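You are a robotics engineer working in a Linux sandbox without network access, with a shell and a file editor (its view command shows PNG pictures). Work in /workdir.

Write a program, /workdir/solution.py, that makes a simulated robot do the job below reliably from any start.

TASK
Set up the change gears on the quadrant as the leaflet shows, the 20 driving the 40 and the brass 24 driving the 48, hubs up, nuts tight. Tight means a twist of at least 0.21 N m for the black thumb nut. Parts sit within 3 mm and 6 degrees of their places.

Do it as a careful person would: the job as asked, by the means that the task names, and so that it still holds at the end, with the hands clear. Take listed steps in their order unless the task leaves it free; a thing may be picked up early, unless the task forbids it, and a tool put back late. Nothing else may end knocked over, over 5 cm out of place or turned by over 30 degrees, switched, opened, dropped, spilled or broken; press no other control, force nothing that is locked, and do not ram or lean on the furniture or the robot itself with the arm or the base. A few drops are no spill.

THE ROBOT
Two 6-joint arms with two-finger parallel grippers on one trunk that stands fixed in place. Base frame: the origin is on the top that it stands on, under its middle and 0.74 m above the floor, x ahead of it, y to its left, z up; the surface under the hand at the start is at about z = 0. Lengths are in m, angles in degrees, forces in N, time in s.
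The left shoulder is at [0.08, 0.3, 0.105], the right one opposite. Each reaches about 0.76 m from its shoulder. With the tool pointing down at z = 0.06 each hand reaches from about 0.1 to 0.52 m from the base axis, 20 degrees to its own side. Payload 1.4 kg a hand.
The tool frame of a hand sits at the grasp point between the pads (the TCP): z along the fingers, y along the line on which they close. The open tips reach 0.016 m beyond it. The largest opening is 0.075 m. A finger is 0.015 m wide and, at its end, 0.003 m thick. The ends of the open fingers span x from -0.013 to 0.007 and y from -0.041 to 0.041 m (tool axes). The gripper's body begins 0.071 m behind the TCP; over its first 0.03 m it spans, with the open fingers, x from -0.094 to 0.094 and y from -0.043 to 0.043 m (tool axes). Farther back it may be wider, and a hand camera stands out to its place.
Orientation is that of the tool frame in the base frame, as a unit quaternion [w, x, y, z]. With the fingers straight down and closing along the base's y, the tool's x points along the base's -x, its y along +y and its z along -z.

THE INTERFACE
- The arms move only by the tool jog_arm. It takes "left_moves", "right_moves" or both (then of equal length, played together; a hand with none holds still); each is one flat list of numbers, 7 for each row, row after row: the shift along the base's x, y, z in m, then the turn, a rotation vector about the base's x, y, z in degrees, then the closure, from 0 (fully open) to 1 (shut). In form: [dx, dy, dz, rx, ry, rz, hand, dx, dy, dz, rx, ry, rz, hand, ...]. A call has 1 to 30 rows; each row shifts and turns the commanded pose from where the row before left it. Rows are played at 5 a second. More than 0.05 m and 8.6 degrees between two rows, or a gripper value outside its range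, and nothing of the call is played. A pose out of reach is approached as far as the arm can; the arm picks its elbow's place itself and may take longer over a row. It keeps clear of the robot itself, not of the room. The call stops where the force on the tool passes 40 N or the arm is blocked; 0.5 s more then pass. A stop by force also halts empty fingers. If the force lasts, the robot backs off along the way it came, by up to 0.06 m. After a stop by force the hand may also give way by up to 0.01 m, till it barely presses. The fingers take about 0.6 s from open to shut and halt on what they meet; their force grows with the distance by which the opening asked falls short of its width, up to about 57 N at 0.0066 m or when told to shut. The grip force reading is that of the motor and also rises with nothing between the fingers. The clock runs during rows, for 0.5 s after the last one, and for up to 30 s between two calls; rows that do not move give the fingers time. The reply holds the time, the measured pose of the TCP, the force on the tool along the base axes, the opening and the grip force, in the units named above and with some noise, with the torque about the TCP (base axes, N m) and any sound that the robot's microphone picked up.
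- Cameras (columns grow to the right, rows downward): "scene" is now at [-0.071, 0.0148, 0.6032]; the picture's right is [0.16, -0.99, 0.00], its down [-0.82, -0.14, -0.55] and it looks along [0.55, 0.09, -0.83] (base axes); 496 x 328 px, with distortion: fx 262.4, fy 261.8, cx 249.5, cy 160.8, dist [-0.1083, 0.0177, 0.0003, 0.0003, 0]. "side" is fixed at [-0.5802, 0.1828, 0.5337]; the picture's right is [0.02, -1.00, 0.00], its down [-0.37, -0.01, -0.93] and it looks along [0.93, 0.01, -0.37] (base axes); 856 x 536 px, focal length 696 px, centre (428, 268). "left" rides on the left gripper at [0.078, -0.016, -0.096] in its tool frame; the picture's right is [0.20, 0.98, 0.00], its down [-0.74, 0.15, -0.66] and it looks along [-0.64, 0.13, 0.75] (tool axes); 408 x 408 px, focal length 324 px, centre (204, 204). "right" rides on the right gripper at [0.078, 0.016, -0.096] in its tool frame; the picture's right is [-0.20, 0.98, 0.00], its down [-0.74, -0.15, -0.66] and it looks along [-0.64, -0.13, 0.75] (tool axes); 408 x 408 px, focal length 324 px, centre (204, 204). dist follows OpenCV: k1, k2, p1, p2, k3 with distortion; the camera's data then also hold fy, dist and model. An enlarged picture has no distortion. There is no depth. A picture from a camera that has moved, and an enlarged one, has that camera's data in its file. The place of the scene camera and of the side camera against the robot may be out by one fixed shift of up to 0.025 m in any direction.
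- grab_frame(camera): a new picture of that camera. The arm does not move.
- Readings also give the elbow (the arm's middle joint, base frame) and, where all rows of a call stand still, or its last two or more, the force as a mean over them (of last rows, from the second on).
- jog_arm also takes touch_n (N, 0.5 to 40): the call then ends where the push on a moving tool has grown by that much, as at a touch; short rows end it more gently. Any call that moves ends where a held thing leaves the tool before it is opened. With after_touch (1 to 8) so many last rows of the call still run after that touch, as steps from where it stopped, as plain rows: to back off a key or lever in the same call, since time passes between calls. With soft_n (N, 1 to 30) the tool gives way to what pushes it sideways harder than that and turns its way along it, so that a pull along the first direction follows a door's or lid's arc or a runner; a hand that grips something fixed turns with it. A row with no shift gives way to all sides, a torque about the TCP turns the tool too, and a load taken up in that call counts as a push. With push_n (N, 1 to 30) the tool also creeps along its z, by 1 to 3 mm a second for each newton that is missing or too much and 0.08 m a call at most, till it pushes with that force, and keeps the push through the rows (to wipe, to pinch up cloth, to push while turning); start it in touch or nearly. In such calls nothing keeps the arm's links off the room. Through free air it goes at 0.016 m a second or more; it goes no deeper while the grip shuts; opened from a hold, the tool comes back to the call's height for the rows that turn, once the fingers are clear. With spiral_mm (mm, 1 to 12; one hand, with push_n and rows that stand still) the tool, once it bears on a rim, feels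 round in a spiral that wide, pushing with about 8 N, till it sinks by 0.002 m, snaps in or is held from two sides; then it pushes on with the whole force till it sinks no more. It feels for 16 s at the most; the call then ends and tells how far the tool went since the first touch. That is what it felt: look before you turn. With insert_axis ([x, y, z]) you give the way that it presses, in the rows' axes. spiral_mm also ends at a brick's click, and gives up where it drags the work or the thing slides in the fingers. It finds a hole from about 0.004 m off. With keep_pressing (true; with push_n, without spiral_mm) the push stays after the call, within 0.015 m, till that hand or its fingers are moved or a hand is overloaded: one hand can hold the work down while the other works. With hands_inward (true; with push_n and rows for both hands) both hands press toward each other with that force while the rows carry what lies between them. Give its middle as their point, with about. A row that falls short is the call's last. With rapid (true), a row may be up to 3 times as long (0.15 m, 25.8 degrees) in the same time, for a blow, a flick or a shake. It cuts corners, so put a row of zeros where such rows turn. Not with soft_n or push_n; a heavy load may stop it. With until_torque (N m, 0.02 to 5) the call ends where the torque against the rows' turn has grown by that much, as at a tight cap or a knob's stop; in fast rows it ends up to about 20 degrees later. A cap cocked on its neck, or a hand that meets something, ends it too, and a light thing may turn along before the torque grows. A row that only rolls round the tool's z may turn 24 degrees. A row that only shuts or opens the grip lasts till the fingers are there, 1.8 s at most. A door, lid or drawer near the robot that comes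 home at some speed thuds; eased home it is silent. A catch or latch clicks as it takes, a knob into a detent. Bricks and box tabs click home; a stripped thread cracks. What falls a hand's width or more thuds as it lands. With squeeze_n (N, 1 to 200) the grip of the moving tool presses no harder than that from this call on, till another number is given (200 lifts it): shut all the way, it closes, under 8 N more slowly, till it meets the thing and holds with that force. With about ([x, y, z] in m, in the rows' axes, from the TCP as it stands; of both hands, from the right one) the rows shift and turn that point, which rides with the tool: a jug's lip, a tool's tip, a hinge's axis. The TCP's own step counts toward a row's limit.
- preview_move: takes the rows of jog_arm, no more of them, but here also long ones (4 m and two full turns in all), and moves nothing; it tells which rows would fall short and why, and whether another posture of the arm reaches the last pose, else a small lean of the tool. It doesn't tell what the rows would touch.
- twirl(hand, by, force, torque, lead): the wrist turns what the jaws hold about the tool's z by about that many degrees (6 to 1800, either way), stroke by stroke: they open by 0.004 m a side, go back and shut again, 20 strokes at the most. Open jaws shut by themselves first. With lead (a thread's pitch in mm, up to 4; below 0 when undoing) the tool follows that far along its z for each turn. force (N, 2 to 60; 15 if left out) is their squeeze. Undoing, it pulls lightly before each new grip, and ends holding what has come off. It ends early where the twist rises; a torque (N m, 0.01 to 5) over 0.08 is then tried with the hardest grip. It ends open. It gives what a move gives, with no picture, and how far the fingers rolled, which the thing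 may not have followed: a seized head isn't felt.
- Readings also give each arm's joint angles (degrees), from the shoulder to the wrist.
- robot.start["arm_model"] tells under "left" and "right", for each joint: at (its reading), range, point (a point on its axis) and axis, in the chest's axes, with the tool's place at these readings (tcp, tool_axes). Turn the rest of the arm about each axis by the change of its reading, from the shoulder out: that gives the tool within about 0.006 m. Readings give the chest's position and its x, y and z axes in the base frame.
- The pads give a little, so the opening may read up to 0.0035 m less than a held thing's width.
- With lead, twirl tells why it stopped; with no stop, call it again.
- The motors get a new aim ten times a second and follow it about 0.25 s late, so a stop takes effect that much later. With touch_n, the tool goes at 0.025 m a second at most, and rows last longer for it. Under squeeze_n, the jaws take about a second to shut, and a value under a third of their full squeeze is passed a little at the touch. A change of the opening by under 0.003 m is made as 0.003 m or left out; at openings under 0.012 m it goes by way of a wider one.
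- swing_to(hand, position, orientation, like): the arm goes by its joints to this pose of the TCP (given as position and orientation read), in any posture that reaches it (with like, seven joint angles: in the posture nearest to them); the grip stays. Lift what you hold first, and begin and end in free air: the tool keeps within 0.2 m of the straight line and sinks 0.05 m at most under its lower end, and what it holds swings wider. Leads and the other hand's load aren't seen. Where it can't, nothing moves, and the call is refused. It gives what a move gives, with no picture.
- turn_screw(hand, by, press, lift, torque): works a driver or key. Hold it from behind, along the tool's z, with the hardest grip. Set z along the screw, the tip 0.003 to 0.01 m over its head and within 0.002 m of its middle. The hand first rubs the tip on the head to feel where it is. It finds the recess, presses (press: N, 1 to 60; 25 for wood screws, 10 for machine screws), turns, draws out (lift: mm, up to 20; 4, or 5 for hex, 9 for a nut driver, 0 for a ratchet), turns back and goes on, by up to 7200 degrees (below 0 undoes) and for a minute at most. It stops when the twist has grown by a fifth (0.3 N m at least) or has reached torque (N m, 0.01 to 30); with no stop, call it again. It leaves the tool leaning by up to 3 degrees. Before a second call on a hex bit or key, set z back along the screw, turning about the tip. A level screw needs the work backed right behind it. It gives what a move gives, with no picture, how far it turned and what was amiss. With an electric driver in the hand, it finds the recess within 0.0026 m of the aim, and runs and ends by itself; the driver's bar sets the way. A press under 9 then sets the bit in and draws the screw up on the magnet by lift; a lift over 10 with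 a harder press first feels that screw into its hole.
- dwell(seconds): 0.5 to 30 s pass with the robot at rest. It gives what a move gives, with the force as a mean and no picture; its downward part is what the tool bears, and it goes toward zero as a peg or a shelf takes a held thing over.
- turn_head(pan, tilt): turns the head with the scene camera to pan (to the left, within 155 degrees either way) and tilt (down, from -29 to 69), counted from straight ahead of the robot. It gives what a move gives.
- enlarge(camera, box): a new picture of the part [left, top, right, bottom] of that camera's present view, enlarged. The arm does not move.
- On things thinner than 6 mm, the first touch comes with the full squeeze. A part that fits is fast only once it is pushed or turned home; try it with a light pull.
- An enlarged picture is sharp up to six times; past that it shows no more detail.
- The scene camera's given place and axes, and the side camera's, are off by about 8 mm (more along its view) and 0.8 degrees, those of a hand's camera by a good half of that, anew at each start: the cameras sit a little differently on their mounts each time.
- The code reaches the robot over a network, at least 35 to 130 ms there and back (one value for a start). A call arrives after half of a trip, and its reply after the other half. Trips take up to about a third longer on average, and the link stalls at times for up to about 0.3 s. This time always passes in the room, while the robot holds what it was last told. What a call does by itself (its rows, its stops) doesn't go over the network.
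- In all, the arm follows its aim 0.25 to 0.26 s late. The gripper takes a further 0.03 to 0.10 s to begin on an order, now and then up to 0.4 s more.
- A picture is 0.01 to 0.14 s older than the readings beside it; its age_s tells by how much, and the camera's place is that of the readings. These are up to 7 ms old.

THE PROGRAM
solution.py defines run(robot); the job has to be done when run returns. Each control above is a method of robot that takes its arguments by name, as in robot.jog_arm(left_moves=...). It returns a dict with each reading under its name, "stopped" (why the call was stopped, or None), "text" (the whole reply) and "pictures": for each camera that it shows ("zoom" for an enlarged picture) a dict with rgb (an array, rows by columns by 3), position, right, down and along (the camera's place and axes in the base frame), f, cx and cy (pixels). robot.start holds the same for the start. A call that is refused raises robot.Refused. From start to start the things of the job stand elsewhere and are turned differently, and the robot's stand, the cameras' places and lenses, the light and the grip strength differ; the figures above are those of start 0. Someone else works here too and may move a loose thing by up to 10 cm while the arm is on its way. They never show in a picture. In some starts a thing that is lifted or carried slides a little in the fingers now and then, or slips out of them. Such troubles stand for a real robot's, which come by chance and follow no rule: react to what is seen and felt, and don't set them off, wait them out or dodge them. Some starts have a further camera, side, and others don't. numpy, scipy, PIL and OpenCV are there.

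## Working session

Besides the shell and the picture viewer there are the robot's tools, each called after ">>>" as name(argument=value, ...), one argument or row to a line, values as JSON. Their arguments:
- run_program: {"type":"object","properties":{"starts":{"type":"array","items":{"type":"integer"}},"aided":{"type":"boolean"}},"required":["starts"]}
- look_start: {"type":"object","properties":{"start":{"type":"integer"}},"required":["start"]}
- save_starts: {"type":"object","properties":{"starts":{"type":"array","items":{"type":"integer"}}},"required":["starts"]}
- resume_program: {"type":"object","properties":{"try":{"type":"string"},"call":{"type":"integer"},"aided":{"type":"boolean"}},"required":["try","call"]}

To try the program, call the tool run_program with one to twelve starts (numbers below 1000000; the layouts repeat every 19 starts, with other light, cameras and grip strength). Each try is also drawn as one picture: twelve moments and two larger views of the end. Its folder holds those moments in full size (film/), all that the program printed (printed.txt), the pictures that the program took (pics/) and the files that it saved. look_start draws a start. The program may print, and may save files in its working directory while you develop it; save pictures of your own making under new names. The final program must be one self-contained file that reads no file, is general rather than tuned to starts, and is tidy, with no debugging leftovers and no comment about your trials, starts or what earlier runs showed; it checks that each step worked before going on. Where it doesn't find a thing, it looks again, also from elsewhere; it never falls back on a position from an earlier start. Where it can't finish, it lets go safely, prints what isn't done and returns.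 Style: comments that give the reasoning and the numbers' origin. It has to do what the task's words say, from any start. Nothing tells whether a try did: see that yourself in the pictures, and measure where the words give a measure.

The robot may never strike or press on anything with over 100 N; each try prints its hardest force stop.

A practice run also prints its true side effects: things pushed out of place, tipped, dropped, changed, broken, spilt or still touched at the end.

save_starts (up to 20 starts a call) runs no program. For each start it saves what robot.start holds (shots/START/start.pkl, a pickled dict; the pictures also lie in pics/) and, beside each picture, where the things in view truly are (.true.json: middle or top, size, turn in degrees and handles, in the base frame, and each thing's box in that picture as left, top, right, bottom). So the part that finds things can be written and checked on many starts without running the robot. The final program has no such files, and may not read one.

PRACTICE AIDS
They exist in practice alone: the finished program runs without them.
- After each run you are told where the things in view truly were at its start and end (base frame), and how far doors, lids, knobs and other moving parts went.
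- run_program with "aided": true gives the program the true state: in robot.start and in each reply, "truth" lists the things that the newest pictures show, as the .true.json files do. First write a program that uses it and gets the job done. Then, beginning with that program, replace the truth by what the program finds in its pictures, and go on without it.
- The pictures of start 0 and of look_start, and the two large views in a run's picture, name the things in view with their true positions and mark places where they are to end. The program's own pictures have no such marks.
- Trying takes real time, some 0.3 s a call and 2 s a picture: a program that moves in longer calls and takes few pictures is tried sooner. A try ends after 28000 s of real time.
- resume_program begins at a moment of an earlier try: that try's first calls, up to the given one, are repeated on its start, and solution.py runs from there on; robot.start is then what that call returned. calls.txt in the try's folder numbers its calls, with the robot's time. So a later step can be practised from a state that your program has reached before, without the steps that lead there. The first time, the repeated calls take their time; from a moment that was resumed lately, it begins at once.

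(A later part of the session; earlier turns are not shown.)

```bash
cd /workdir; sed -n 261,510p src/h_job.py; cat dbg.py; cat lg.sh mk.sh st.py t36.py
```

```text
    def hover(self, stud):
        """Brings the held part to 5 mm above where it meets the stud. Returns its yaw."""
        arm = self.left
        cost, yaw = self.seating(arm.held, stud)
        if cost < np.inf:
            self.take_aim(arm, stud, self.stud_pose(stud, HOVER, yaw) @ inv(arm.held.T))
        if cost == np.inf or self.seating(arm.held, stud)[0] == np.inf:
            raise Trouble(f"the {arm.held.shape.name} sits too badly in the hand")
        # Washers and nuts first meet the thread, the other parts the shoulder or the bush's top.
        for level in [STUD_TOP] if arm.held.shape in (WASHER, NUT) else [STUD_TOP, SHOULDER_Z]:
            T = self.stud_pose(stud, level + 5, yaw) @ inv(arm.held.T)
            arm.line_to(T, pace=6)
            arm.settle(T, 1.0, 4)
        return yaw

    def mount(self, stud):
        """Slides the held part down the stud, and lets go when it is home."""
        arm, stack = self.left, self.stacks[stud]
        shape, seat = arm.held.shape, SEATS[len(stack)]
        keyed = self.key(shape, stud) is not None

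        def slide_to(level):
            # The finger tips stand out below a washer, so that it falls the last few millimetres.
            for attempt in range(10):
                if attempt:
                    arm.wiggle(arm.in_hand().place, min(0.7 + 0.3 * attempt, 3), (1.5 + 1.5 * attempt) * DEG * keyed)
                arm.press_down(self.held_height() - level + 1)
                if self.held_height() < level + (4.5 if shape is WASHER else 1.8):
                    return
            raise Trouble(f"the {shape.name} sticks on stud {stud}")

        yaw = self.hover(stud)
        if shape in DRIVERS:
            slide_to(seat + TEETH_TOP + 2.5)
            arm.turn_about(arm.in_hand().place, self.meshing_yaw(shape, stud, yaw) - yaw)
        slide_to(seat)
        stack.append(Thing(shape, self.stud_pose(stud, seat, yaw_of(arm.in_hand().T)), bool(shape.teeth)))
        self.let_go(arm, max(15, STUD_TOP + 8 - seat - shape.grip_z))

    def take_off(self, stud):
        """Lifts the stud's last part off again."""
        arm, part = self.left, self.stacks[stud][-1]
        grasps = self.grasps(arm, part)
        if not grasps:
            raise Trouble(f"the hand cannot get at the {part.shape.name} on stud {stud}")
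        part.turned = False
        if part.shape is BUSH:
            self.keys_seen.discard(stud)
        self.travel(arm, lifted(grasps[0][1], LIFT))
        self.take(arm, part, grasps[0][1], self.stacks[stud])

    # -- the nuts -----------------------------------------------------------

    def stroke(self, grip, stud, height, yaws, **options):
        """Turns the hand about the stud through the yaws. Returns the height to which that takes a nut."""
        arm = self.left
        heights = np.maximum(height + THREAD_PITCH * (yaws - yaws[0]) / (2 * np.pi), SEATS[-1])
        arm.play([arm.posture(self.stud_pose(stud, z, yaw) @ inv(grip)) for z, yaw in zip(heights[1:], yaws[1:])], **options)
        if not arm.reply["stopped"]:
            self.idle_twists.append(arm.twist())
        return heights[-1]

    def start_nut(self, stud):
        """Sets the held nut on the thread and turns it, and lets go when a light pull shows that it has caught."""
        arm = self.left
        for _ in range(3):
            self.hover(stud)
            # On the thread the nut stands 3.5 mm below the stud's top. If it rests on the top, turning helps it in.
            for radius in (1.5, 2.5, 3.5):
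                arm.press_down(12)
                if self.held_height() < STUD_TOP - 1:
                    break
                arm.wiggle(arm.in_hand().place, radius, 0)
            # Aiming 2 mm low keeps the nut bearing on the thread.
            self.stroke(arm.held.T, stud, self.held_height() - 2, self.sweep(arm.held.T, stud, HOVER))
            caught = self.held_height()
            # 15 mm take up the arm's slack and pull with about 5 N.
            arm.line_to(above(arm.tool(), 15), pace=4)
            if self.held_height() < caught + 3 and arm.grips():
                self.stacks[stud].append(Thing(NUT, self.stud_pose(stud, caught, 0)))
                arm.held = None
                arm.line_to(above(arm.tool(), -10), pace=4)
                arm.set_fingers(NUT_OPENING)
                arm.line_to(above(arm.tool(), 25))
                return
            arm.line_to(above(arm.tool(), HOVER - self.held_height()), pace=6)
        raise Trouble(f"the nut does not take the thread of stud {stud}")

    def screw_down(self, stud):
        """Runs the stud's nut down stroke by stroke, and tightens it."""
        arm, nut = self.left, self.stacks[stud][-1]
        height = max(nut.place[2] - COLLAR_Z, SEATS[-1])
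        grips = [inv(grasp_pose(Thing(NUT, np.eye(4)), 0, pitch)) for pitch in GRASP_PITCHES[:2]]
        grip, yaws = max([(grip, self.sweep(grip, stud, height + 2)) for grip in grips], key=lambda pair: len(pair[1]))

        def tool_at(yaw):
            return self.stud_pose(stud, height, yaw) @ inv(grip)

        def regrip(yaw):
            arm.set_fingers(NUT_OPENING)
            now = yaws.mean() + wrap(yaw_of(arm.tool() @ grip) - yaws.mean())
            arm.play([arm.posture(tool_at(a)) for a in np.linspace(now, yaw, 2 + int(abs(yaw - now) / 0.26))[1:]], rapid=True)
            arm.settle(tool_at(yaw), 1.5, 2)
            if not arm.shut_on(NUT.width, 200):
                raise Trouble(f"the fingers missed the nut on stud {stud}")

        arm.set_fingers(NUT_OPENING)
        self.travel(arm, above(tool_at(yaws[0]), 22))
        arm.settle(above(tool_at(yaws[0]), 22), 1.5, 2)
        arm.line_to(tool_at(yaws[0]), pace=6)
        # The thread is about six turns long. The strokes go on for up to ten.
        for _ in range(int(10 * 2 * np.pi / np.ptp(yaws))):
            regrip(yaws[0])
            height = self.stroke(grip, stud, height, yaws, until_torque=0.15)
            nut.T = self.stud_pose(stud, height, 0)
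            if arm.reply["stopped"]:
                regrip(yaws.mean() + 25 * DEG)
                if self.tighten(nut):
                    arm.set_fingers(NUT_OPENING)
                    arm.line_to(above(arm.tool(), 25))
                    return
        raise Trouble(f"the nut on stud {stud} does not get tight")

    def tighten(self, nut):
        """Turns on in small steps while reading the twist. Returns whether the nut is tight."""
        arm, friction, best = self.left, np.median(self.idle_twists), 0.0
        # A seated nut takes about 0.1 N m more with each step, and the fingers slip near 0.55 N m.
        for _ in range(12):
            arm.turn_about(nut.place, -4 * DEG)
            twists = [arm.twist()]
            for _ in range(2):
                arm.read(self.robot.dwell(seconds=0.5))
                twists.append(arm.twist())
            best = max(best, np.mean(twists) - friction)
            if best > 1.6 * TIGHT:
                break
        # The mean of three readings is good to about 0.03 N m.
        return best > TIGHT + 0.06

    # -- the whole job ------------------------------------------------------

    def clear_way(self, shape):
        """Moves parts away that the hand could not get at once the large gears are on."""
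        for part in list(self.loose):
            if part.shape in STOCK and part.shape not in (shape, GEAR_32) and apart(part.place, self.quadrant[:3, 3]) < 200:
                now, later = ([cost for cost, _ in self.grasps(self.left, part, also)] for also in ([], self.finished()))
                if now and min(later, default=np.inf) > max(6, now[0] + 2):
                    self.relay(self.pick(part, None)[0], part)

    def step(self, shape, stud, level):
        """Puts one part on. It takes up from wherever an earlier attempt has ended."""
        if len(self.stacks[stud]) == level:
            if shape in DRIVERS:
                self.clear_way(shape)
            if level in (1, 2):  # a bush spins freely, so it may have been turned since
                self.inspect(stud)
            self.fetch(shape, stud)
            (self.start_nut if shape is NUT else self.mount)(stud)
        excess = self.inspect(stud)
        if shape is NUT and excess is not None:
            self.screw_down(stud)
            excess = self.inspect(stud)
        if excess is None:
            self.drops.append(self.stacks[stud].pop())
            raise Trouble(f"the {shape.name} is not on stud {stud}")
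        if excess > SEATED or stud not in self.keys_seen:
            if shape is not NUT:
                self.take_off(stud)
            raise Trouble(f"the {shape.name} did not sit right on stud {stud}")

    def free_hand(self, arm):
        """Gets a hand up and empty, whatever it was doing."""
        if arm.held:
            arm.set_fingers(0)
            if not arm.grips():
                # It may have turned between the fingers; but over a stud, they may have shut on what is under it.
                arm.width, arm.held.fallen = arm.opening, True
                if arm.opening < 4 or self.stud_under(arm.tool()[:3, 3]):
                    self.drops.append(arm.in_hand())
                    arm.held = None
        if not arm.held:
            arm.set_fingers(min(FULL_OPENING, max(arm.opening, SPACER.width) + 14))
        T = arm.tool()
        rise = (COLLAR_Z + HOVER if self.stud_under(T[:3, 3]) else LIFT - 10) - (arm.in_hand().bottom if arm.held else T[2, 3] - 20)
        if rise > 0:
            arm.line_to(lifted(T, rise), pace=6)
        if arm.held:
            self.put_down(arm)

    def stud_under(self, place):
        return next((stud for stud in STUDS if apart(place, apply(self.quadrant, STUDS[stud])) < 20), None)

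    def recover(self):
        """Frees the hands, and finds every part again."""
        (shape, stud), earlier = STEPS[self.done], len(self.drops)
        self.free_hand(self.left)
        if self.right.sights:
            self.free_hand(self.right)
            self.park(self.right)
        if not self.left.calibrated or not self.missing():
            return
        hints = self.survey(HEAD_TURNS[0])
        # A part that fell while it was over its stud may have stayed on it. The step then checks that.
        for drop in self.drops[earlier:]:
            if drop.shape is shape and shape in self.missing() and self.stud_under(drop.place) == stud:
                self.stacks[stud].append(Thing(shape, self.stud_pose(stud, SEATS[len(self.stacks[stud])], yaw_of(drop.T))))
        self.search_bench([np.r_[drop.place[:2], 20] for drop in self.drops[-1:] if drop.shape in self.missing()] + hints)

    def insist(self, action, *arguments):
        start = self.left.reply["time_s"]
        for attempt in range(ATTEMPTS):
            try:
                if attempt:
                    self.recover()
                return action(*arguments)
            except (Trouble, self.robot.Refused) as trouble:
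                print(f"Trouble: {trouble}")
            if self.left.reply["time_s"] > start + PATIENCE:
                break
        raise Trouble("all attempts at one step failed")

    def work(self):
        self.get_bearings()
        self.insist(self.calibrate, self.left)
        self.insist(self.search_bench)
        for shape, stud in STEPS:
            self.insist(self.step, shape, stud, len(self.stacks[stud]))
            self.done += 1

    def withdraw(self):
        for arm in (self.left, self.right):
            if arm.sights:
                self.free_hand(arm)
                self.park(arm)


def run(robot):
    job = Job(robot)
    for action in (job.work, job.withdraw):
        try:
            action()
        except (Trouble, robot.Refused) as trouble:
            print(f"Stopped: {trouble}")
    left = [f"{shape.name} on stud {stud}" for shape, stud in STEPS[job.done:]]
    print("Not done: " + ", ".join(left) if left else "The change gears are set up and the nuts are tight.")


# ======== development wrapper ========
import time as _time, pickle as _pickle, traceback as _tb
_N=[0]; _R=[None]; _CALLS=[0]
def _r(v,n=1): return np.round(np.asarray(v,float),n).tolist()
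def _o(A,B): return _r(offset(A,B)*[1,1,1,57.3,57.3,57.3])
_LOG=open('log.txt','w')
_print=print
def log(*a): _print('[%d]'%_CALLS[0],*a,file=_LOG,flush=True)
class _Robot:
    def __init__(s,r): s._r=r; s.start=r.start; s.Refused=r.Refused; s.truth={}
    def __getattr__(s,n):
        f=getattr(s._r,n)
        def g(**k):
            _CALLS[0]+=1; r=f(**k)
            if r.get('stopped'): log('STOPPED',n,r['stopped'])
            if 'truth' in r: s.truth=r['truth']
            t=r.get('text','')
            for l in t.split('\n'):
                if 'sound' in l.lower() or 'hear' in l.lower(): log('TEXT',l[:200])
            return r
        return g
def _draw(v,things,tag):
    im=(255*(v.rgb[:,:,::-1]/255.)**.6).astype(np.uint8); k=2 if im.shape[1]<600 else 1
    im[cv2.morphologyEx(v.covered,cv2.MORPH_GRADIENT,np.ones((2,2)))>0]=(255,0,255)
    im=cv2.resize(im,None,fx=k,fy=k,interpolation=cv2.INTER_CUBIC)
    if things:
        u,n=v.project(visible_edges(things,v.eye,v.others))
        for p in u[v.shows(u)]: cv2.circle(im,tuple((((p+.5)*k-.5)*16).astype(int)),12,(255,255,0),-1,cv2.LINE_AA,4)
    _N[0]+=1; cv2.imwrite('v%03d_%s.jpg'%(_N[0],tag),im,[1,85]); return _N[0]
_VIEWS=[]
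_locate=locate
def locate(view,things,T,sigma,turns=(0.0,)):
    t0=_time.time(); f=_locate(view,things,T,sigma,turns); name=things[0].shape.name.split()[0]
    n=_draw(view,[Thing(t.shape,f.seeming@inv(T)@t.T,t.turned) for t in things],name) if name!='fingers' else 0
    if KEEP and view.rgb.shape[1]<600: _VIEWS.append((n,_CALLS[0],view.rgb,view.f,view.centre,view.T.copy(),view.covered,[(t.shape.name,t.T,t.turned) for t in things],T,sigma,f.seeming))
    log('  v%d'%n,name,'share %.2f'%f.share,_o(T,f.T),'sd',_r(np.sqrt(np.diag(f.covariance))*[1,1,1,57,57,57]),'rng %.1f'%(np.linalg.norm(f.seeming[:3,3]-view.eye)-np.linalg.norm(f.T[:3,3]-view.eye)),'%.1fs'%(_time.time()-t0))
    return f
def _wrap(cls,name,after=None,before=None):
    f=getattr(cls,name)
    def g(s,*a,**k):
        if before: log(name,before(s,*a,**k))
        try: r=f(s,*a,**k)
        except Trouble as e: log(name,'TROUBLE',e); raise
        if after: log(name,'->',after(s,r,*a,**k))
        return r
    setattr(cls,name,g)
def _stock(s,r,view,afresh=True):
    _draw(view,s.loose,'stock'); return [(t.shape.name[:3]+'*'*t.fallen,*_r(t.place[:2],0)) for t in s.loose]
_wrap(Bench,'take_stock',_stock)
_wrap(Bench,'calibrate',lambda s,r,arm:(arm.side,_r(arm.errors[:6]/DEG),_r(arm.errors[6:12]),_r(arm.errors[12:]/DEG,2),'resid',[_o(seen,inv(arm.tool(q)@arm.mount())@T) for q,T,seen,w in arm.sights if q is not None]))
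KEEP=False

_wrap(Job,'plan',lambda s,r,part,stud,*a:None if r[0] is None else (part.shape.name,_r(part.place),round(yaw_of(part.T)/DEG),part.turned,r[0].side,'direct',r[2],'q',_r(r[0].posture(r[1])/DEG,0),'pitch',round(np.arccos(-r[1][2,2])/DEG),'lean',round(lean(inv(r[1])@part.T)/DEG)))
_wrap(Job,'take',lambda s,r,arm,part,T,st:('opening',round(arm.opening,1),'held',_r(arm.held.place),'tilt',round(np.arccos(-arm.held.T[2,2])/DEG,1)))
_wrap(Job,'inspect',lambda s,r,stud,*a:(stud,r and round(float(r),1),[round(yaw_of(t.T)/DEG,1) for t in s.stacks[stud]]))
_wrap(Job,'put_down',lambda s,r,*a:(_r(r.place),round(yaw_of(r.T)/DEG),'tilt',_tilt(r.T),r.fallen))
_wrap(Job,'mount',lambda s,r,stud:'done',lambda s,stud:(s.left.held.shape.name,stud))
_wrap(Job,'take_aim',lambda s,r,arm,stud,T:(_o(s.stud_pose(stud,44,0),arm.trim@s.stud_pose(stud,44,0)),'q',_r(arm.q/DEG,0)))
_wrap(Arm,'wiggle',lambda s,r,*a:(_r(s.in_hand().place),s.reply[s.side+'_ft_force']))
_wrap(Arm,'press_down',lambda s,r,d:('depth %.1f left %.1f'%(d,r),_r(s.in_hand().place) if s.held else _r(s.tool()[:3,3]),s.reply[s.side+'_ft_force']))
_key_yaw=key_yaw
def key_yaw(view,thing,others=(),**k):
    y=_key_yaw(view,thing,others,**k); yaws=yaw_of(thing.T)+np.linspace(0,2*np.pi,thing.shape.teeth or 240,endpoint=False); sc=key_scores(view,thing,others,yaws); b=yaws[sc.argmax()]
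    log('  key',None if y is None else round(wrap(y)/DEG,1),'best %.0f %.2f rival %.2f az %.0f'%(wrap(b)/DEG,sc.max(),sc[np.abs(wrap(yaws-b))>25*DEG].max(),wrap(b-np.arctan2(*(view.eye-thing.place)[1::-1]))/DEG)); return y

def _tilt(T): return round(np.arccos(np.clip(T[2,2],-1,1))/DEG)
def _true(s,shape):
    return [(_r(1000*np.array(t['centre']),0),t.get('tilt')) for t in getattr(s.robot,'truth',None) or [] if {'bush':'bush','spacer':'spacer','nut':'nut','washer':'washer'}.get(shape.name,'tooth') in t['name'] and (t.get('tilt',0)>3 or 0.026<t['centre'][2])]
_wrap(Job,'measure_fallen',lambda s,r,arm,part,*a:(r,part.shape.name,_r(part.middle,0),'tilt',_tilt(part.T),'bottom',_r(part.bottom,0),part.fallen,'true',_true(s,part.shape)))
_wrap(Job,'survey',lambda s,r,turn:(turn,_r(r,0)))
_wrap(Job,'examine',lambda s,r,arm,part:('trim',_r(apply(arm.trim,part.place)-part.place)))
import io as _io, base64 as _b64, zlib as _zl
_SH={s.name:s for s in list(globals().values()) if isinstance(s,Shape)}
class _P(_pickle.Pickler):
    def persistent_id(s,o):
        if isinstance(o,Shape): return o.name
        if isinstance(o,_Robot): return 'robot'
        if isinstance(o,type) and o.__name__ in('Job','Arm','Thing'): return 'cls'+o.__name__
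def checkpoint(b):
    f=_io.BytesIO()
    for a in (b.left,b.right): a.reply={k:v for k,v in a.reply.items() if k!='pictures'}
    st=dict(b.robot.start); st['pictures']={k:dict(v,rgb=np.zeros_like(v['rgb'])) for k,v in st['pictures'].items()}
    _P(f).dump((b,st,_CALLS[0])); open('state_%04d.b64'%_CALLS[0],'wb').write(_b64.b64encode(_zl.compress(f.getvalue())))
def restore(robot,text):
    class U(_pickle.Unpickler):
        def persistent_load(s,i): return robot if i=='robot' else globals()[i[3:]] if i.startswith('cls') else _SH[i]
    b,robot.start,_CALLS[0]=U(_io.BytesIO(_zl.decompress(_b64.b64decode(text)))).load()
    if not hasattr(b,'bad_grasps'):
        b.bad_grasps=[]; b.keys_seen={s for s in STUDS if b.stacks[s]}; b.left.calibrated=True; b.right.calibrated=False; b.left.expected_errors=np.zeros(15); b.right.errors=b.right.expected_errors=np.r_[np.zeros(6),b.left.errors[6:9],np.zeros(6)]
    if not hasattr(b,'drops'):
        b.drops=[]; b.left.width=b.right.width=0
        for t in b.movables()+b.furniture+b.assembly(): t.fallen=False
    if not hasattr(b,'doubted'): b.doubted=[]
    return b
STATE=None
_wrap(Arm,'guarded',lambda s,r,*a:r)
_grips=Arm.grips
def grips(s):
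    r=_grips(s)
    if not r: log('NOGRIP',s.width,s.opening,'at',_r(s.tool()[:3,3]))
    return r
Arm.grips=grips
_wrap(Job,'drag',lambda s,r,part:(_r(part.place),_r(s.left.q/DEG,0)))

_wrap(Job,'start_nut',lambda s,r,stud:round(s.stacks[stud][-1].place[2]-COLLAR_Z,1),lambda s,stud:stud)
_wrap(Job,'stroke',lambda s,r,grip,stud,*a,**k:(round(r,1),_r((s.left.tool()@grip)[:3,3]-s.stud_pose(stud,0,0)[:3,3]),s.left.twist(),s.left.reply['left_finger_force']))
_wrap(Job,'tighten',lambda s,r,nut:(r,s.left.twist(),'friction',_r(np.median(s.idle_twists),2)))
_wrap(Job,'free_hand',lambda s,r,arm:arm.side,lambda s,arm:(arm.side,_r(arm.tool()[:3,3]),arm.held and arm.held.shape.name,arm.opening))
_wrap(Job,'relay',None,lambda s,arm,part,*a:(arm.side,part.shape.name))
_cg=Job.check_grip
def check_grip(s,arm):
    a=arm.held.T.copy(); _cg(s,arm); o=offset(a,arm.held.T)*[1,1,1,57.3,57.3,57.3]
    if np.abs(o).max()>2.5: log('SLID',arm.held.shape.name,_r(o))
Job.check_grip=check_grip
_step=Job.step
def step(s,shape,stud,level):
    log('=====',shape.name,stud,'t',s.left.reply.get('time_s')); checkpoint(s); _step(s,shape,stud,level)
Job.step=step
def print(*a): log('PRINT',*a); _print(*a)
_run=run
def run(robot):
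    robot=_Robot(robot)
    try:
        if not STATE: return _run(robot)
        b=restore(robot,STATE)
        for shape,stud in STEPS[b.done:]:
            b.insist(b.step,shape,stud,[x for x in STEPS[:b.done] if x[1]==stud].__len__()); b.done+=1
        b.withdraw()
    except Exception: log(_tb.format_exc()); _print(_tb.format_exc()[-200:])
_so=Arm.shut_on
def shut_on(s,w,q):
    r=_so(s,w,q)
    if not r: log('SHUT',w,s.opening,s.reply[s.side+'_finger_force'],_r(s.tool()[:3,3]),s.reply[s.side+'_ft_force'])
    return r
Arm.shut_on=shut_on
_rec=Job.recover
def recover(s):
    if s.left.reply['time_s']>LIMIT: raise SystemError('time limit of the test')
    _rec(s)
Job.recover=recover
_sa=Job.search_at
def search_at(s,spots,*a):
    for spot in spots:
        if s.left.reply['time_s']>LIMIT: raise SystemError('time limit of the test')
        _sa(s,[spot],*a)
Job.search_at=search_at
LIMIT=4000
#!/bin/bash
# lg.sh run from_call to_call
awk -v a=$2 -v b=${3:-99999} '{n=substr($1,2)+0; if($1!~/^\[/ || (n>=a&&n<=b)) print}' /workdir/runs/$1/log.txt | sed 's/ sd \[[^]]*\]//; s/np.float64(\([^)]*\))/\1/g; s/\.0\([],]\)/\1/g; s/, /,/g; s/ [0-9.]*s$//; s/'"'"'//g' | cut -c1-${W:-150}
#!/bin/bash
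# mk.sh [extra files]: development build
cd /workdir; for f in src/*.py; do cat $f; echo; echo; done > solution.py; cat dbg.py "$@" >> solution.py; python3 -m py_compile solution.py
from lib import *
import io,base64,zlib
class R_: pass
def load(run,call):
    robot=R_()
    class U(pickle.Unpickler):
        def persistent_load(s,i): return robot if i=='robot' else globals()[i[3:]] if i.startswith('cls') else SH[i]
    b,robot.start,n=U(io.BytesIO(zlib.decompress(base64.b64decode(open(f'runs/{run}/state_{call:04d}.b64').read())))).load(); return b
from st import *
def last(run): return load(run,max(int(f[-8:-4]) for f in glob.glob(f'runs/{run}/state_*')))
if __name__=='__main__':
  for s in (190,193,196,199,202):
    b=last(f'026_start{s}'); arm=b.left; p=[t for t in b.loose if t.fallen][0]
    things=[t for t in b.assembly()+b.furniture+b.movables()+b.robot_things([b.right]) if t is not p]
    names=[f'{t.shape.name}{np.round(t.place[2])}/{k}' for t in things for k,_ in enumerate(t.solids())]
    ob=b.surroundings(arm,p); out=[]
    print(s,p.shape.name,apply(inv(b.quadrant),p.middle).round(),'tilt',round(np.arccos(p.T[2,2])/DEG),'bottom',round(p.bottom),len(b.grasps(arm,p)))
    for c,T in b.ways_to_grip(arm,p):
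        P=[T, lifted(T, 25), lifted(T, LIFT), drawn_back(T, LIFT)]; Q=[arm.posture(x) for x in P]
        if min(joint_margin(q) for q in Q)<2.5*DEG: continue
        g=ob.gaps(np.vstack([arm.balls(q,opening_for(p,T)) for q in Q])); out.append((round(g.min(),1),names[g.argmin()],round(c,1),round(np.arccos(-T[2,2])/DEG)))
    print('  ',len(out),sorted(out,reverse=True)[:5])
```

```bash
cd /workdir; W=230 ./lg.sh 027_start220 215 250 | tail -50; ls runs/027_start220 | grep -v '^v' | head -40; tail -8 runs/027_start220/calls.txt | cut -c1-400
```

```text
[217]   v43 bush share 0.52 [0.5,-0.5,0.2,0.3,0.5,0] rng -0.1
[217]   key None best -24 0.32 rival 0.24 az 66
[217] examine -> (trim,[1.7,1.8,-0.7])
[219] PRINT Trouble: row 1 steps farther than a row can; nothing moved
[219] free_hand (left,[173,244.5,91.3],None,31.9)
[220] free_hand -> left
[220] ===== bush B t 387.0
[220] plan -> (bush,[217.1,225.4,0],0,False,left,direct,True,q,[-22,-22,142,54,-3,-25],pitch,8,lean,8)
[224]   v44 bush share 0.47 [0.4,0.2,-0.9,0.2,0,-0] rng 0.1
[224]   key None best -117 0.22 rival 0.21 az 49
[224] examine -> (trim,[0.1,1.3,-0.6])
[227]   v45 bush share 0.53 [0.4,-0.6,-0.3,0.3,0.5,0] rng -0.0
[227]   key None best -46 0.35 rival 0.25 az 44
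[227] examine -> (trim,[1.3,1.3,-0.6])
[229] PRINT Trouble: row 1 steps farther than a row can; nothing moved
[229] free_hand (left,[171.7,244.8,92],None,31.6)
[230] free_hand -> left
[230] ===== bush B t 403.6
[230] plan -> (bush,[217.1,225.4,0],0,False,left,direct,True,q,[-22,-22,142,54,-3,-24],pitch,8,lean,8)
[234]   v46 bush share 0.51 [0.5,-0,-0.6,0.1,0,-0] rng 0.1
[234]   key None best -117 0.23 rival 0.21 az 49
[234] examine -> (trim,[0.1,0.8,-0.5])
[237]   v47 bush share 0.52 [0.7,-0.2,0.2,0.3,0.5,0] rng -0.0
[237]   key None best -24 0.32 rival 0.25 az 67
[237] examine -> (trim,[1.5,1.3,-0.6])
[239] PRINT Trouble: row 1 steps farther than a row can; nothing moved
[239] PRINT Stopped: all attempts at one step failed
[239] free_hand (left,[173,244.8,91.3],None,31.6)
[240] free_hand -> left
[243] PRINT Not done: bush on stud B,bush on stud C,20-tooth gear on stud A,spacer on stud C,40-tooth gear on stud B,spacer on stud A,24-tooth gear on stud B,48-tooth gear on stud C,washer on stud A,washer on stud B,washer on stud
calls.txt
film
film.png
log.txt
pics
printed.txt
solution.py
state_0041.b64
state_0089.b64
state_0100.b64
state_0110.b64
state_0120.b64
state_0130.b64
state_0140.b64
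state_0150.b64
state_0160.b64
state_0170.b64
state_0180.b64
state_0190.b64
state_0200.b64
state_0210.b64
state_0220.b64
state_0230.b64
221 412.7 s jog_arm
222 412.8 s grab_frame
223 412.9 s enlarge
224 418.5 s jog_arm
225 419.9 s jog_arm
226 426.6 s jog_arm
227 433.1 s jog_arm
228 437.6 s jog_arm
```

```bash
cd /workdir; for r in 211 214; do grep -n -B8 -A3 'farther' runs/027_start$r/log.txt | cut -c1-220; echo; done
```

```text
197-[373]   v79 40-tooth share 0.19 [-6.0, -1.2, -8.7, -10.6, 0.9, -7.5] sd [0.4, 0.3, 0.8, 0.2, 0.1, 0.1] rng 0.3 0.3s
198-[373]   v80 40-tooth share 0.16 [3.0, -3.8, -25.5, -3.0, 0.6, -7.5] sd [0.4, 0.3, 0.9, 0.2, 0.2, 0.1] rng 0.4 0.7s
199-[373]   v81 40-tooth share 0.11 [-0.3, 0.5, -1.8, 0.5, -13.5, 2.4] sd [0.4, 0.3, 0.7, 0.2, 0.3, 0.2] rng 0.1 0.3s
200-[373]   v82 40-tooth share 0.20 [4.4, -3.6, -20.7, 3.7, -0.0, -3.6] sd [0.4, 0.3, 0.8, 0.3, 0.3, 0.2] rng 0.3 0.7s
201-[373]   key 143.7 best 144 0.51 rival 0.27 az -1
202-[373] measure_fallen -> (True, '40-tooth gear', [680.0, 495.0, 10.0], 'tilt', 0, 'bottom', 0.0, False, 'true', [])
203-[373] examine -> ('trim', [0.0, 0.0, -4.4])
204-[382] press_down -> ('depth 16.0 left 7.4', [675.1, 493.1, 27.6], [-1.1, -0.3, 0.4])
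205:[388] PRINT Trouble: row 1 steps farther than a row can; nothing moved
206-[388] free_hand ('left', [545.8, 456.8, 26.3], None, 0.0)
207-[390] free_hand -> left
208-[390] ===== 40-tooth gear B t 809.3

267-[576]   v92 spacer share 0.64 [-0.7, 3.4, 4.3, -1.2, 0.8, -0.0] sd [0.5, 1.0, 1.3, 0.1, 0.1, 1.1] rng -1.6 0.6s
268-[576]   key 138.0 best 138 0.43 rival 0.20 az 23
269-[576] examine -> ('trim', [-1.3, 4.7, -11.1])
270-[576] plan -> ('spacer', [212.9, -152.0, 0.0], 138, True, 'left', 'direct', True, 'q', [-73.0, 47.0, 60.0, 54.0, 0.0, -1.0], 'pitch', 16, 'lean', 16)
271-[577] guarded -> False
272-[592]   v93 spacer share 0.64 [0.5, -0.0, -1.4, 0.6, -0.7, -0.5] sd [0.5, 0.1, 0.7, 0.2, 0.1, 0.6] rng -1.9 0.3s
273-[592] take -> ('opening', 31.3, 'held', [1.1, -0.0, 18.3], 'tilt', np.float64(15.2))
274-[592] mount ('spacer', 'A')
275:[594] PRINT Trouble: row 1 steps farther than a row can; nothing moved
276-[594] free_hand ('left', [212.9, -153.8, 46.7], 'spacer', 31.3)
277-[598]   v94 spacer share 0.71 [0.3, -0.1, -0.5, 0.0, -0.1, -0.0] sd [0.5, 0.1, 0.7, 0.2, 0.1, 0.6] rng -0.9 0.2s
278-[613] press_down -> ('depth 57.0 left 16.3', [254.7, -38.8, 7.0], [-0.8, -0.1, 3.2])
```

```bash
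cd /workdir; W=200 ./lg.sh 027_start220 86 112 | tail -40; sed -n '86,100p' runs/027_start220/calls.txt; cat fake.py | head -80
```

```text
[88]   v15 plate share 0.62 [-0.4,0.7,-0.8,-0.2,0.1,0.3] rng 0.0
[89]   v16 bush share 0.51 [0.3,0.1,-0.2,0.3,-0.3,-0] rng 1.0
[89]   v17 bush share 0.52 [0.2,-0,-0.1,0.2,-0.3,0] rng 1.2
[89]   key -164.1 best -164 0.47 rival 0.32 az -12
[89] inspect -> (A,-0.2,[-164.1])
[89] ===== bush B t 168.8
[89] plan -> (bush,[217.1,225.4,0],0,False,left,direct,True,q,[-21,-22,142,54,-3,-24],pitch,8,lean,8)
[94]   v18 bush share 0.54 [-0.5,-0.4,1,0.1,-0.1,-0] rng -0.1
[94]   key None best -117 0.21 rival 0.20 az 50
[94] examine -> (trim,[0.7,1.5,-0.7])
[97]   v19 bush share 0.53 [0.3,-0.3,-0.5,0.3,0.6,0] rng 0.0
[97]   key None best -48 0.31 rival 0.24 az 46
[97] examine -> (trim,[1.5,1.2,-0.5])
[99] PRINT Trouble: row 1 steps farther than a row can; nothing moved
[99] free_hand (left,[170.4,243.6,90.2],None,32.099999999999994)
[100] free_hand -> left
[100] ===== bush B t 193.1
[100] plan -> (bush,[217.1,225.4,0],0,False,left,direct,True,q,[-22,-22,142,54,-3,-24],pitch,8,lean,8)
[104]   v20 bush share 0.51 [0,-0,-0.6,0.2,0,-0] rng 0.1
[104]   key None best -119 0.23 rival 0.21 az 48
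[104] examine -> (trim,[0.2,1.1,-0.6])
[107]   v21 bush share 0.54 [0.2,-0.7,-0.2,0.4,0.6,0] rng -0.0
[107]   key None best -46 0.33 rival 0.23 az 45
[107] examine -> (trim,[1.4,1.1,-0.8])
[109] PRINT Trouble: row 1 steps farther than a row can; nothing moved
[109] free_hand (left,[172.6,245.9,91.5],None,32.099999999999994)
[110] free_hand -> left
[110] ===== bush B t 209.3
[110] plan -> (bush,[217.1,225.4,0],0,False,left,direct,True,q,[-22,-22,142,54,-3,-24],pitch,8,lean,8)
86 164.0 s jog_arm
87 168.8 s jog_arm
88 168.8 s enlarge
89 169.2 s enlarge
90 173.7 s jog_arm
91 180.3 s jog_arm
92 181.6 s jog_arm
93 181.7 s grab_frame
94 181.7 s enlarge
95 186.0 s jog_arm
96 186.0 s grab_frame
97 186.1 s enlarge
98 191.7 s jog_arm
99 193.1 s jog_arm
100 196.0 s jog_arm
"""Kinematic stand-in for the robot: checks the program's logic from a saved state, without pictures."""
import sys,os,random
D='/tmp/fake/'+'_'.join(sys.argv[1:]); os.makedirs(D,exist_ok=True); run_,call=sys.argv[1],int(sys.argv[2]); slip=float(sys.argv[3]) if len(sys.argv)>3 else 0
text=open(f'/workdir/runs/{run_}/state_{call:04d}.b64').read(); code=open('/workdir/solution.py').read(); os.chdir(D); exec(code); random.seed(int(sys.argv[4]) if len(sys.argv)>4 else 0)
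class Fake:
    class Refused(Exception): pass
    start=None; t=0; turns=0
    def reply(s,stopped=None):
        r=dict(stopped=stopped,time_s=round(s.t),text='')
        for a in (b.left,b.right):
            T=s.T[a.side]; x,y,z,w=Rotation.from_matrix(T[:3,:3]).as_quat()
            r.update({a.side+'_position':(T[:3,3]+a.origin)/1000,a.side+'_orientation':[w,x,y,z],a.side+'_opening':s.op[a.side]/1000,a.side+'_ft_force':[0,0,0],a.side+'_finger_force':0,a.side+'_wrist_torque':[0,0,0.45 if s.turns>6 else .04]})
        return r
    def jog_arm(s,left_moves=None,right_moves=None,rapid=False,until_torque=None,squeeze_n=None):
        a=b.left if left_moves else b.right; rows=np.reshape(left_moves or right_moves,(-1,7)); k=3 if rapid else 1; stopped=None
        assert len(rows)<=30,len(rows); s.t+=.2*len(rows)+.6
        for r in rows:
            if np.linalg.norm(r[:3])>.05*k or np.linalg.norm(r[3:6])>8.6*k: raise AssertionError(('row too long',r))
            s.T[a.side]=moved(s.T[a.side],r[:3]*1000,r[3:6]*DEG)
            if joint_margin(joints(s.T[a.side]))<-1*DEG: log('FAKE joint limit',_r(joints(s.T[a.side])/DEG,0))
        s.op[a.side]=75*(1-rows[-1,6]); W=a.tool(joints(s.T[a.side]))
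        if until_torque:
            s.turns+=.5
            if s.turns>6: stopped='torque'
        if rows[-1,6]==1:
            near=[t for t in b.loose+b.assembly()[4:] if apart(t.middle,W[:3,3])<20 and -2<apply(W,(0,0,TIP_Z))[2]-t.bottom<2*(t.middle[2]-t.bottom)]
            s.op[a.side]=a.width if a.held and not s.lost else near[-1].width if near and not a.held else 0
            if a.held and a.held.shape is NUT:
                h=(W@a.held.T)[2,3]-COLLAR_Z; on=min(apart(W[:3,3],b.stud_pose(x,0,0)[:3,3]) for x in STUDS)<12
                s.caught=s.caught or on and h<66 and np.abs(rows[:,5]).sum()>80
                if on and (h<57.5 or s.caught): s.T[a.side][2,3]+=57.5-h; s.turns=0
            if a.held and not s.lost and random.random()<slip:
                s.lost=True; p=a.in_hand(); s.op[a.side]=0; stopped='the held thing left the tool'; s.dropped=landed(p)
        if not a.held: s.lost=s.caught=False
        return s.reply(stopped)
    def preview_move(s,**k): return dict(text='')
    def dwell(s,seconds): return s.reply()
def landed(p):
    for k in range(999):
        tilt=random.choice([0,95,95] if p.shape is BUSH else [0,90] if p.shape is SPACER else [0,90,180] if p.shape is NUT else [0,180] if p.shape in(GEAR_20,GEAR_24) else [0])
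        t=Thing(p.shape,upright(p.place*(1,1,0)+np.r_[random.gauss(0,40+k),random.gauss(0,40+k),0],random.uniform(-3,3))@resting(p.shape,(0,tilt*DEG,0))); t.fallen=True
        S=t.solids()[0]
        if b.obstacles(b.left).gaps(np.array([[*t.middle[:2],0,S[3]]])).min()>0 and b.on_table(t.place,30): log('LANDED',p.shape.name,_r(t.middle,0),tilt); return t
fake=Fake(); robot=_Robot(fake); b=restore(robot,text); fake.lost=fake.caught=False; fake.dropped=None
b.done=sum(map(len,b.stacks.values())); b.idle_twists=[]
fake.T={a.side:links(a.q)[3] for a in (b.left,b.right)}; fake.op={a.side:a.opening for a in (b.left,b.right)}
def _pic(arm): return robot.start['pictures'][arm.side]
Arm.look=lambda s,points=None: View(_pic(s),s.tool()@s.mount())
Arm.study_fingers=lambda s: None
class F_:
    def __init__(s,T): s.T=s.seeming=T.copy(); s.share=.6; s.covariance=np.diag([.1]*3+[1e-5]*3)
def locate(view,things,T,*a): return F_(T)
def key_yaw(view,thing,others=(),**k):
    for t in b.loose:
        if apart(t.place,thing.place)<3 and not t.turned: return random.uniform(-3,3) if random.random()<.7 else None
    return yaw_of(thing.T)
def sightings(view,shape,wanted,z=0,yaws=0,tilt=0): return [(1,t) for t in b.loose if t.shape is shape and wanted(t.place,0)]
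def take_stock(s,view,afresh=True):
    if fake.dropped: s.loose.append(fake.dropped); fake.dropped=None
def measure_fallen(s,arm,part,wanted,guesses=()):
    if part not in s.loose: return False
    part.turned=False
    if not part.toppled: part.fallen=False
    return True
Job.measure_fallen=measure_fallen
Bench.take_stock=take_stock; Bench.head_view=lambda s,*a: s.left.look()
checkpoint=lambda b: None
try:
    for shape,stud in STEPS[b.done:]:
        b.insist(b.step,shape,stud,len(b.stacks[stud])); b.done+=1
    b.withdraw()
except Trouble as e: _print('FAILED',e)
L=open('log.txt').read(); _print(run_,'done',b.done,'t',round(fake.t),'calls',_CALLS[0],'relays',L.count('relay ('),'right',L.count("relay ('right"),'drags',L.count('drag ->'),'limits',L.count('FAKE'),'drops',L.count('LANDED'),'troubles',L.count('PRINT'))
```

View /workdir/runs/027_start220/film.png

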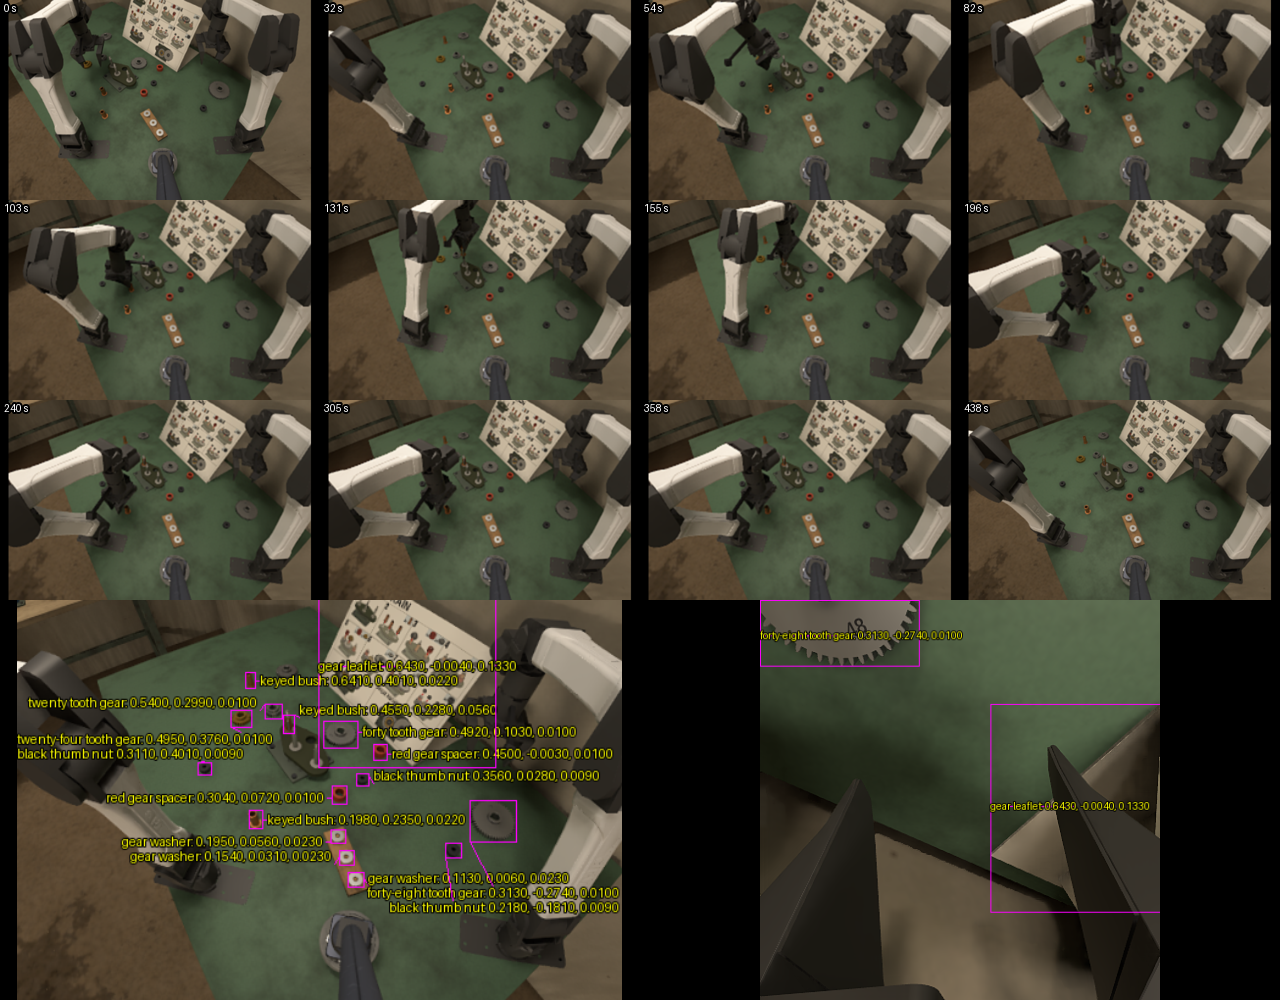

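```bash
cd /workdir; sed -n '572,584p' runs/027_start214/calls.txt; echo; W=200 ./lg.sh 027_start214 590 660 | grep -v ' v[0-9]' | head -30; echo; sed -n '372,384p' runs/027_start211/calls.txt;  W=200 ./lg.sh 027_start211 340 420 | grep -v ' v[0-9]' | head -40
```

```text
572 1079.2 s jog_arm
573 1085.8 s jog_arm
574 1090.9 s jog_arm
575 1091.0 s grab_frame
576 1091.1 s enlarge
577 1092.0 s preview_move
578 1093.2 s jog_arm
579 1094.7 s jog_arm
580 1095.5 s jog_arm
581 1096.2 s jog_arm
582 1100.0 s jog_arm
583 1100.7 s jog_arm
584 1101.5 s jog_arm

[592] take -> (opening,31.3,held,[1.1,-0,18.3],tilt,15.2)
[592] mount (spacer,A)
[594] PRINT Trouble: row 1 steps farther than a row can; nothing moved
[594] free_hand (left,[212.9,-153.8,46.7],spacer,31.3)
[613] press_down -> (depth 57.0 left 16.3,[254.7,-38.8,7],[-0.8,-0.1,3.2])
[615] put_down -> ([254.7,-38.8,0],149,tilt,0,np.False_)
[615] free_hand -> left
[615] ===== spacer A t 1150.0
[620]   key 171.8 best 172 0.54 rival 0.28 az -4
[620] inspect -> (A,-0.1,[171.8,171.6])
[620] plan -> (spacer,[254.7,-38.8,0],149,True,left,direct,True,q,[-62,33,86,50,-1,-10],pitch,8,lean,8)
[625]   key 146.5 best 146 0.38 rival 0.18 az 10
[625] examine -> (trim,[0,0,-6.9])
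[625] plan -> (spacer,[253.4,-39.9,0],146,True,left,direct,True,q,[-62,32,84,52,-1,-10],pitch,8,lean,8)
[626] guarded -> False
[636] take -> (opening,31.6,held,[-0.6,-0.1,16.9],tilt,7.4)
[636] mount (spacer,A)
[640] take_aim -> ([-0.7,-0.2,-1.1,-0.1,0.2,0.2],q,[-12,29,68,73,2,15])
[656] press_down -> (depth 26.1 left 1.1,[445,245.8,59.1],[-0.1,0.6,-0.1])
[658] mount -> done

372 741.3 s grab_frame
373 741.7 s enlarge
374 761.7 s jog_arm
375 762.5 s jog_arm
376 763.3 s jog_arm
377 764.6 s jog_arm
378 766.0 s jog_arm
379 767.4 s jog_arm
380 768.8 s jog_arm
381 770.2 s jog_arm
382 772.0 s jog_arm
383 778.6 s jog_arm
384 785.2 s jog_arm
[343]   key 165.5 best 166 0.66 rival 0.29 az -4
[343] inspect -> (B,-0.1,[165.5])
[343] plan -> None
[348]   key 146.0 best 146 0.49 rival 0.23 az -16
[348] examine -> (trim,[7,-1.9,-3.7])
[355] press_down -> (depth 16.0 left 9.9,[737.9,506.4,29],[1.3,1.3,2.2])
[360] STOPPED jog_arm stopped in row 24 (left hand): the arm was blocked (hand on something outside); the commanded pose is now the measured one
[360] drag TROUBLE the left arm stopped in row 24 (left hand): the arm was blocked (hand on something outside); the commanded pose is now the measured one
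[360] PRINT Trouble: the left arm stopped in row 24 (left hand): the arm was blocked (hand on something outside); the commanded pose is now the measured one
[360] free_hand (left,[692.3,492.9,33.8],None,0.0)
[362] free_hand -> left
[362] ===== 40-tooth gear B t 704.9
[367]   key 165.5 best 166 0.65 rival 0.32 az -5
[367] inspect -> (B,-0.1,[165.5])
[367] plan -> None
[373]   key 143.7 best 144 0.51 rival 0.27 az -1
[373] measure_fallen -> (True,40-tooth gear,[680,495,10],tilt,0,bottom,0,False,true,[])
[373] examine -> (trim,[0,0,-4.4])
[382] press_down -> (depth 16.0 left 7.4,[675.1,493.1,27.6],[-1.1,-0.3,0.4])
[388] PRINT Trouble: row 1 steps farther than a row can; nothing moved
[388] free_hand (left,[545.8,456.8,26.3],None,0.0)
[390] free_hand -> left
[390] ===== 40-tooth gear B t 809.3
[395]   key 165.5 best 166 0.66 rival 0.32 az -5
[395] inspect -> (B,-0.1,[165.5])
[395] plan -> (40-tooth gear,[632.4,480.8,0],144,True,left,direct,False,q,[17,51,58,35,-1,-1],pitch,35,lean,35)
[401]   key 135.2 best 135 0.55 rival 0.22 az -71
[401] measure_fallen -> (True,40-tooth gear,[592,469,10],tilt,0,bottom,0,False,true,[])
[401] examine -> (trim,[0,0,-4.1])
[401] plan -> (40-tooth gear,[591.9,469.4,0],135,True,left,direct,True,q,[18,52,53,51,7,19],pitch,25,lean,25)
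[402] guarded -> False
[406]   key 134.9 best 135 0.58 rival 0.22 az -49
[406] examine -> (trim,[0,0,-3.9])
[406] plan -> (40-tooth gear,[592.2,468.9,0],135,True,left,direct,True,q,[18,52,53,51,7,19],pitch,25,lean,25)
[407] guarded -> False
[418] take -> (opening,30.3,held,[6.6,0.2,25.9],tilt,23.8)
[418] mount (40-tooth gear,B)
```

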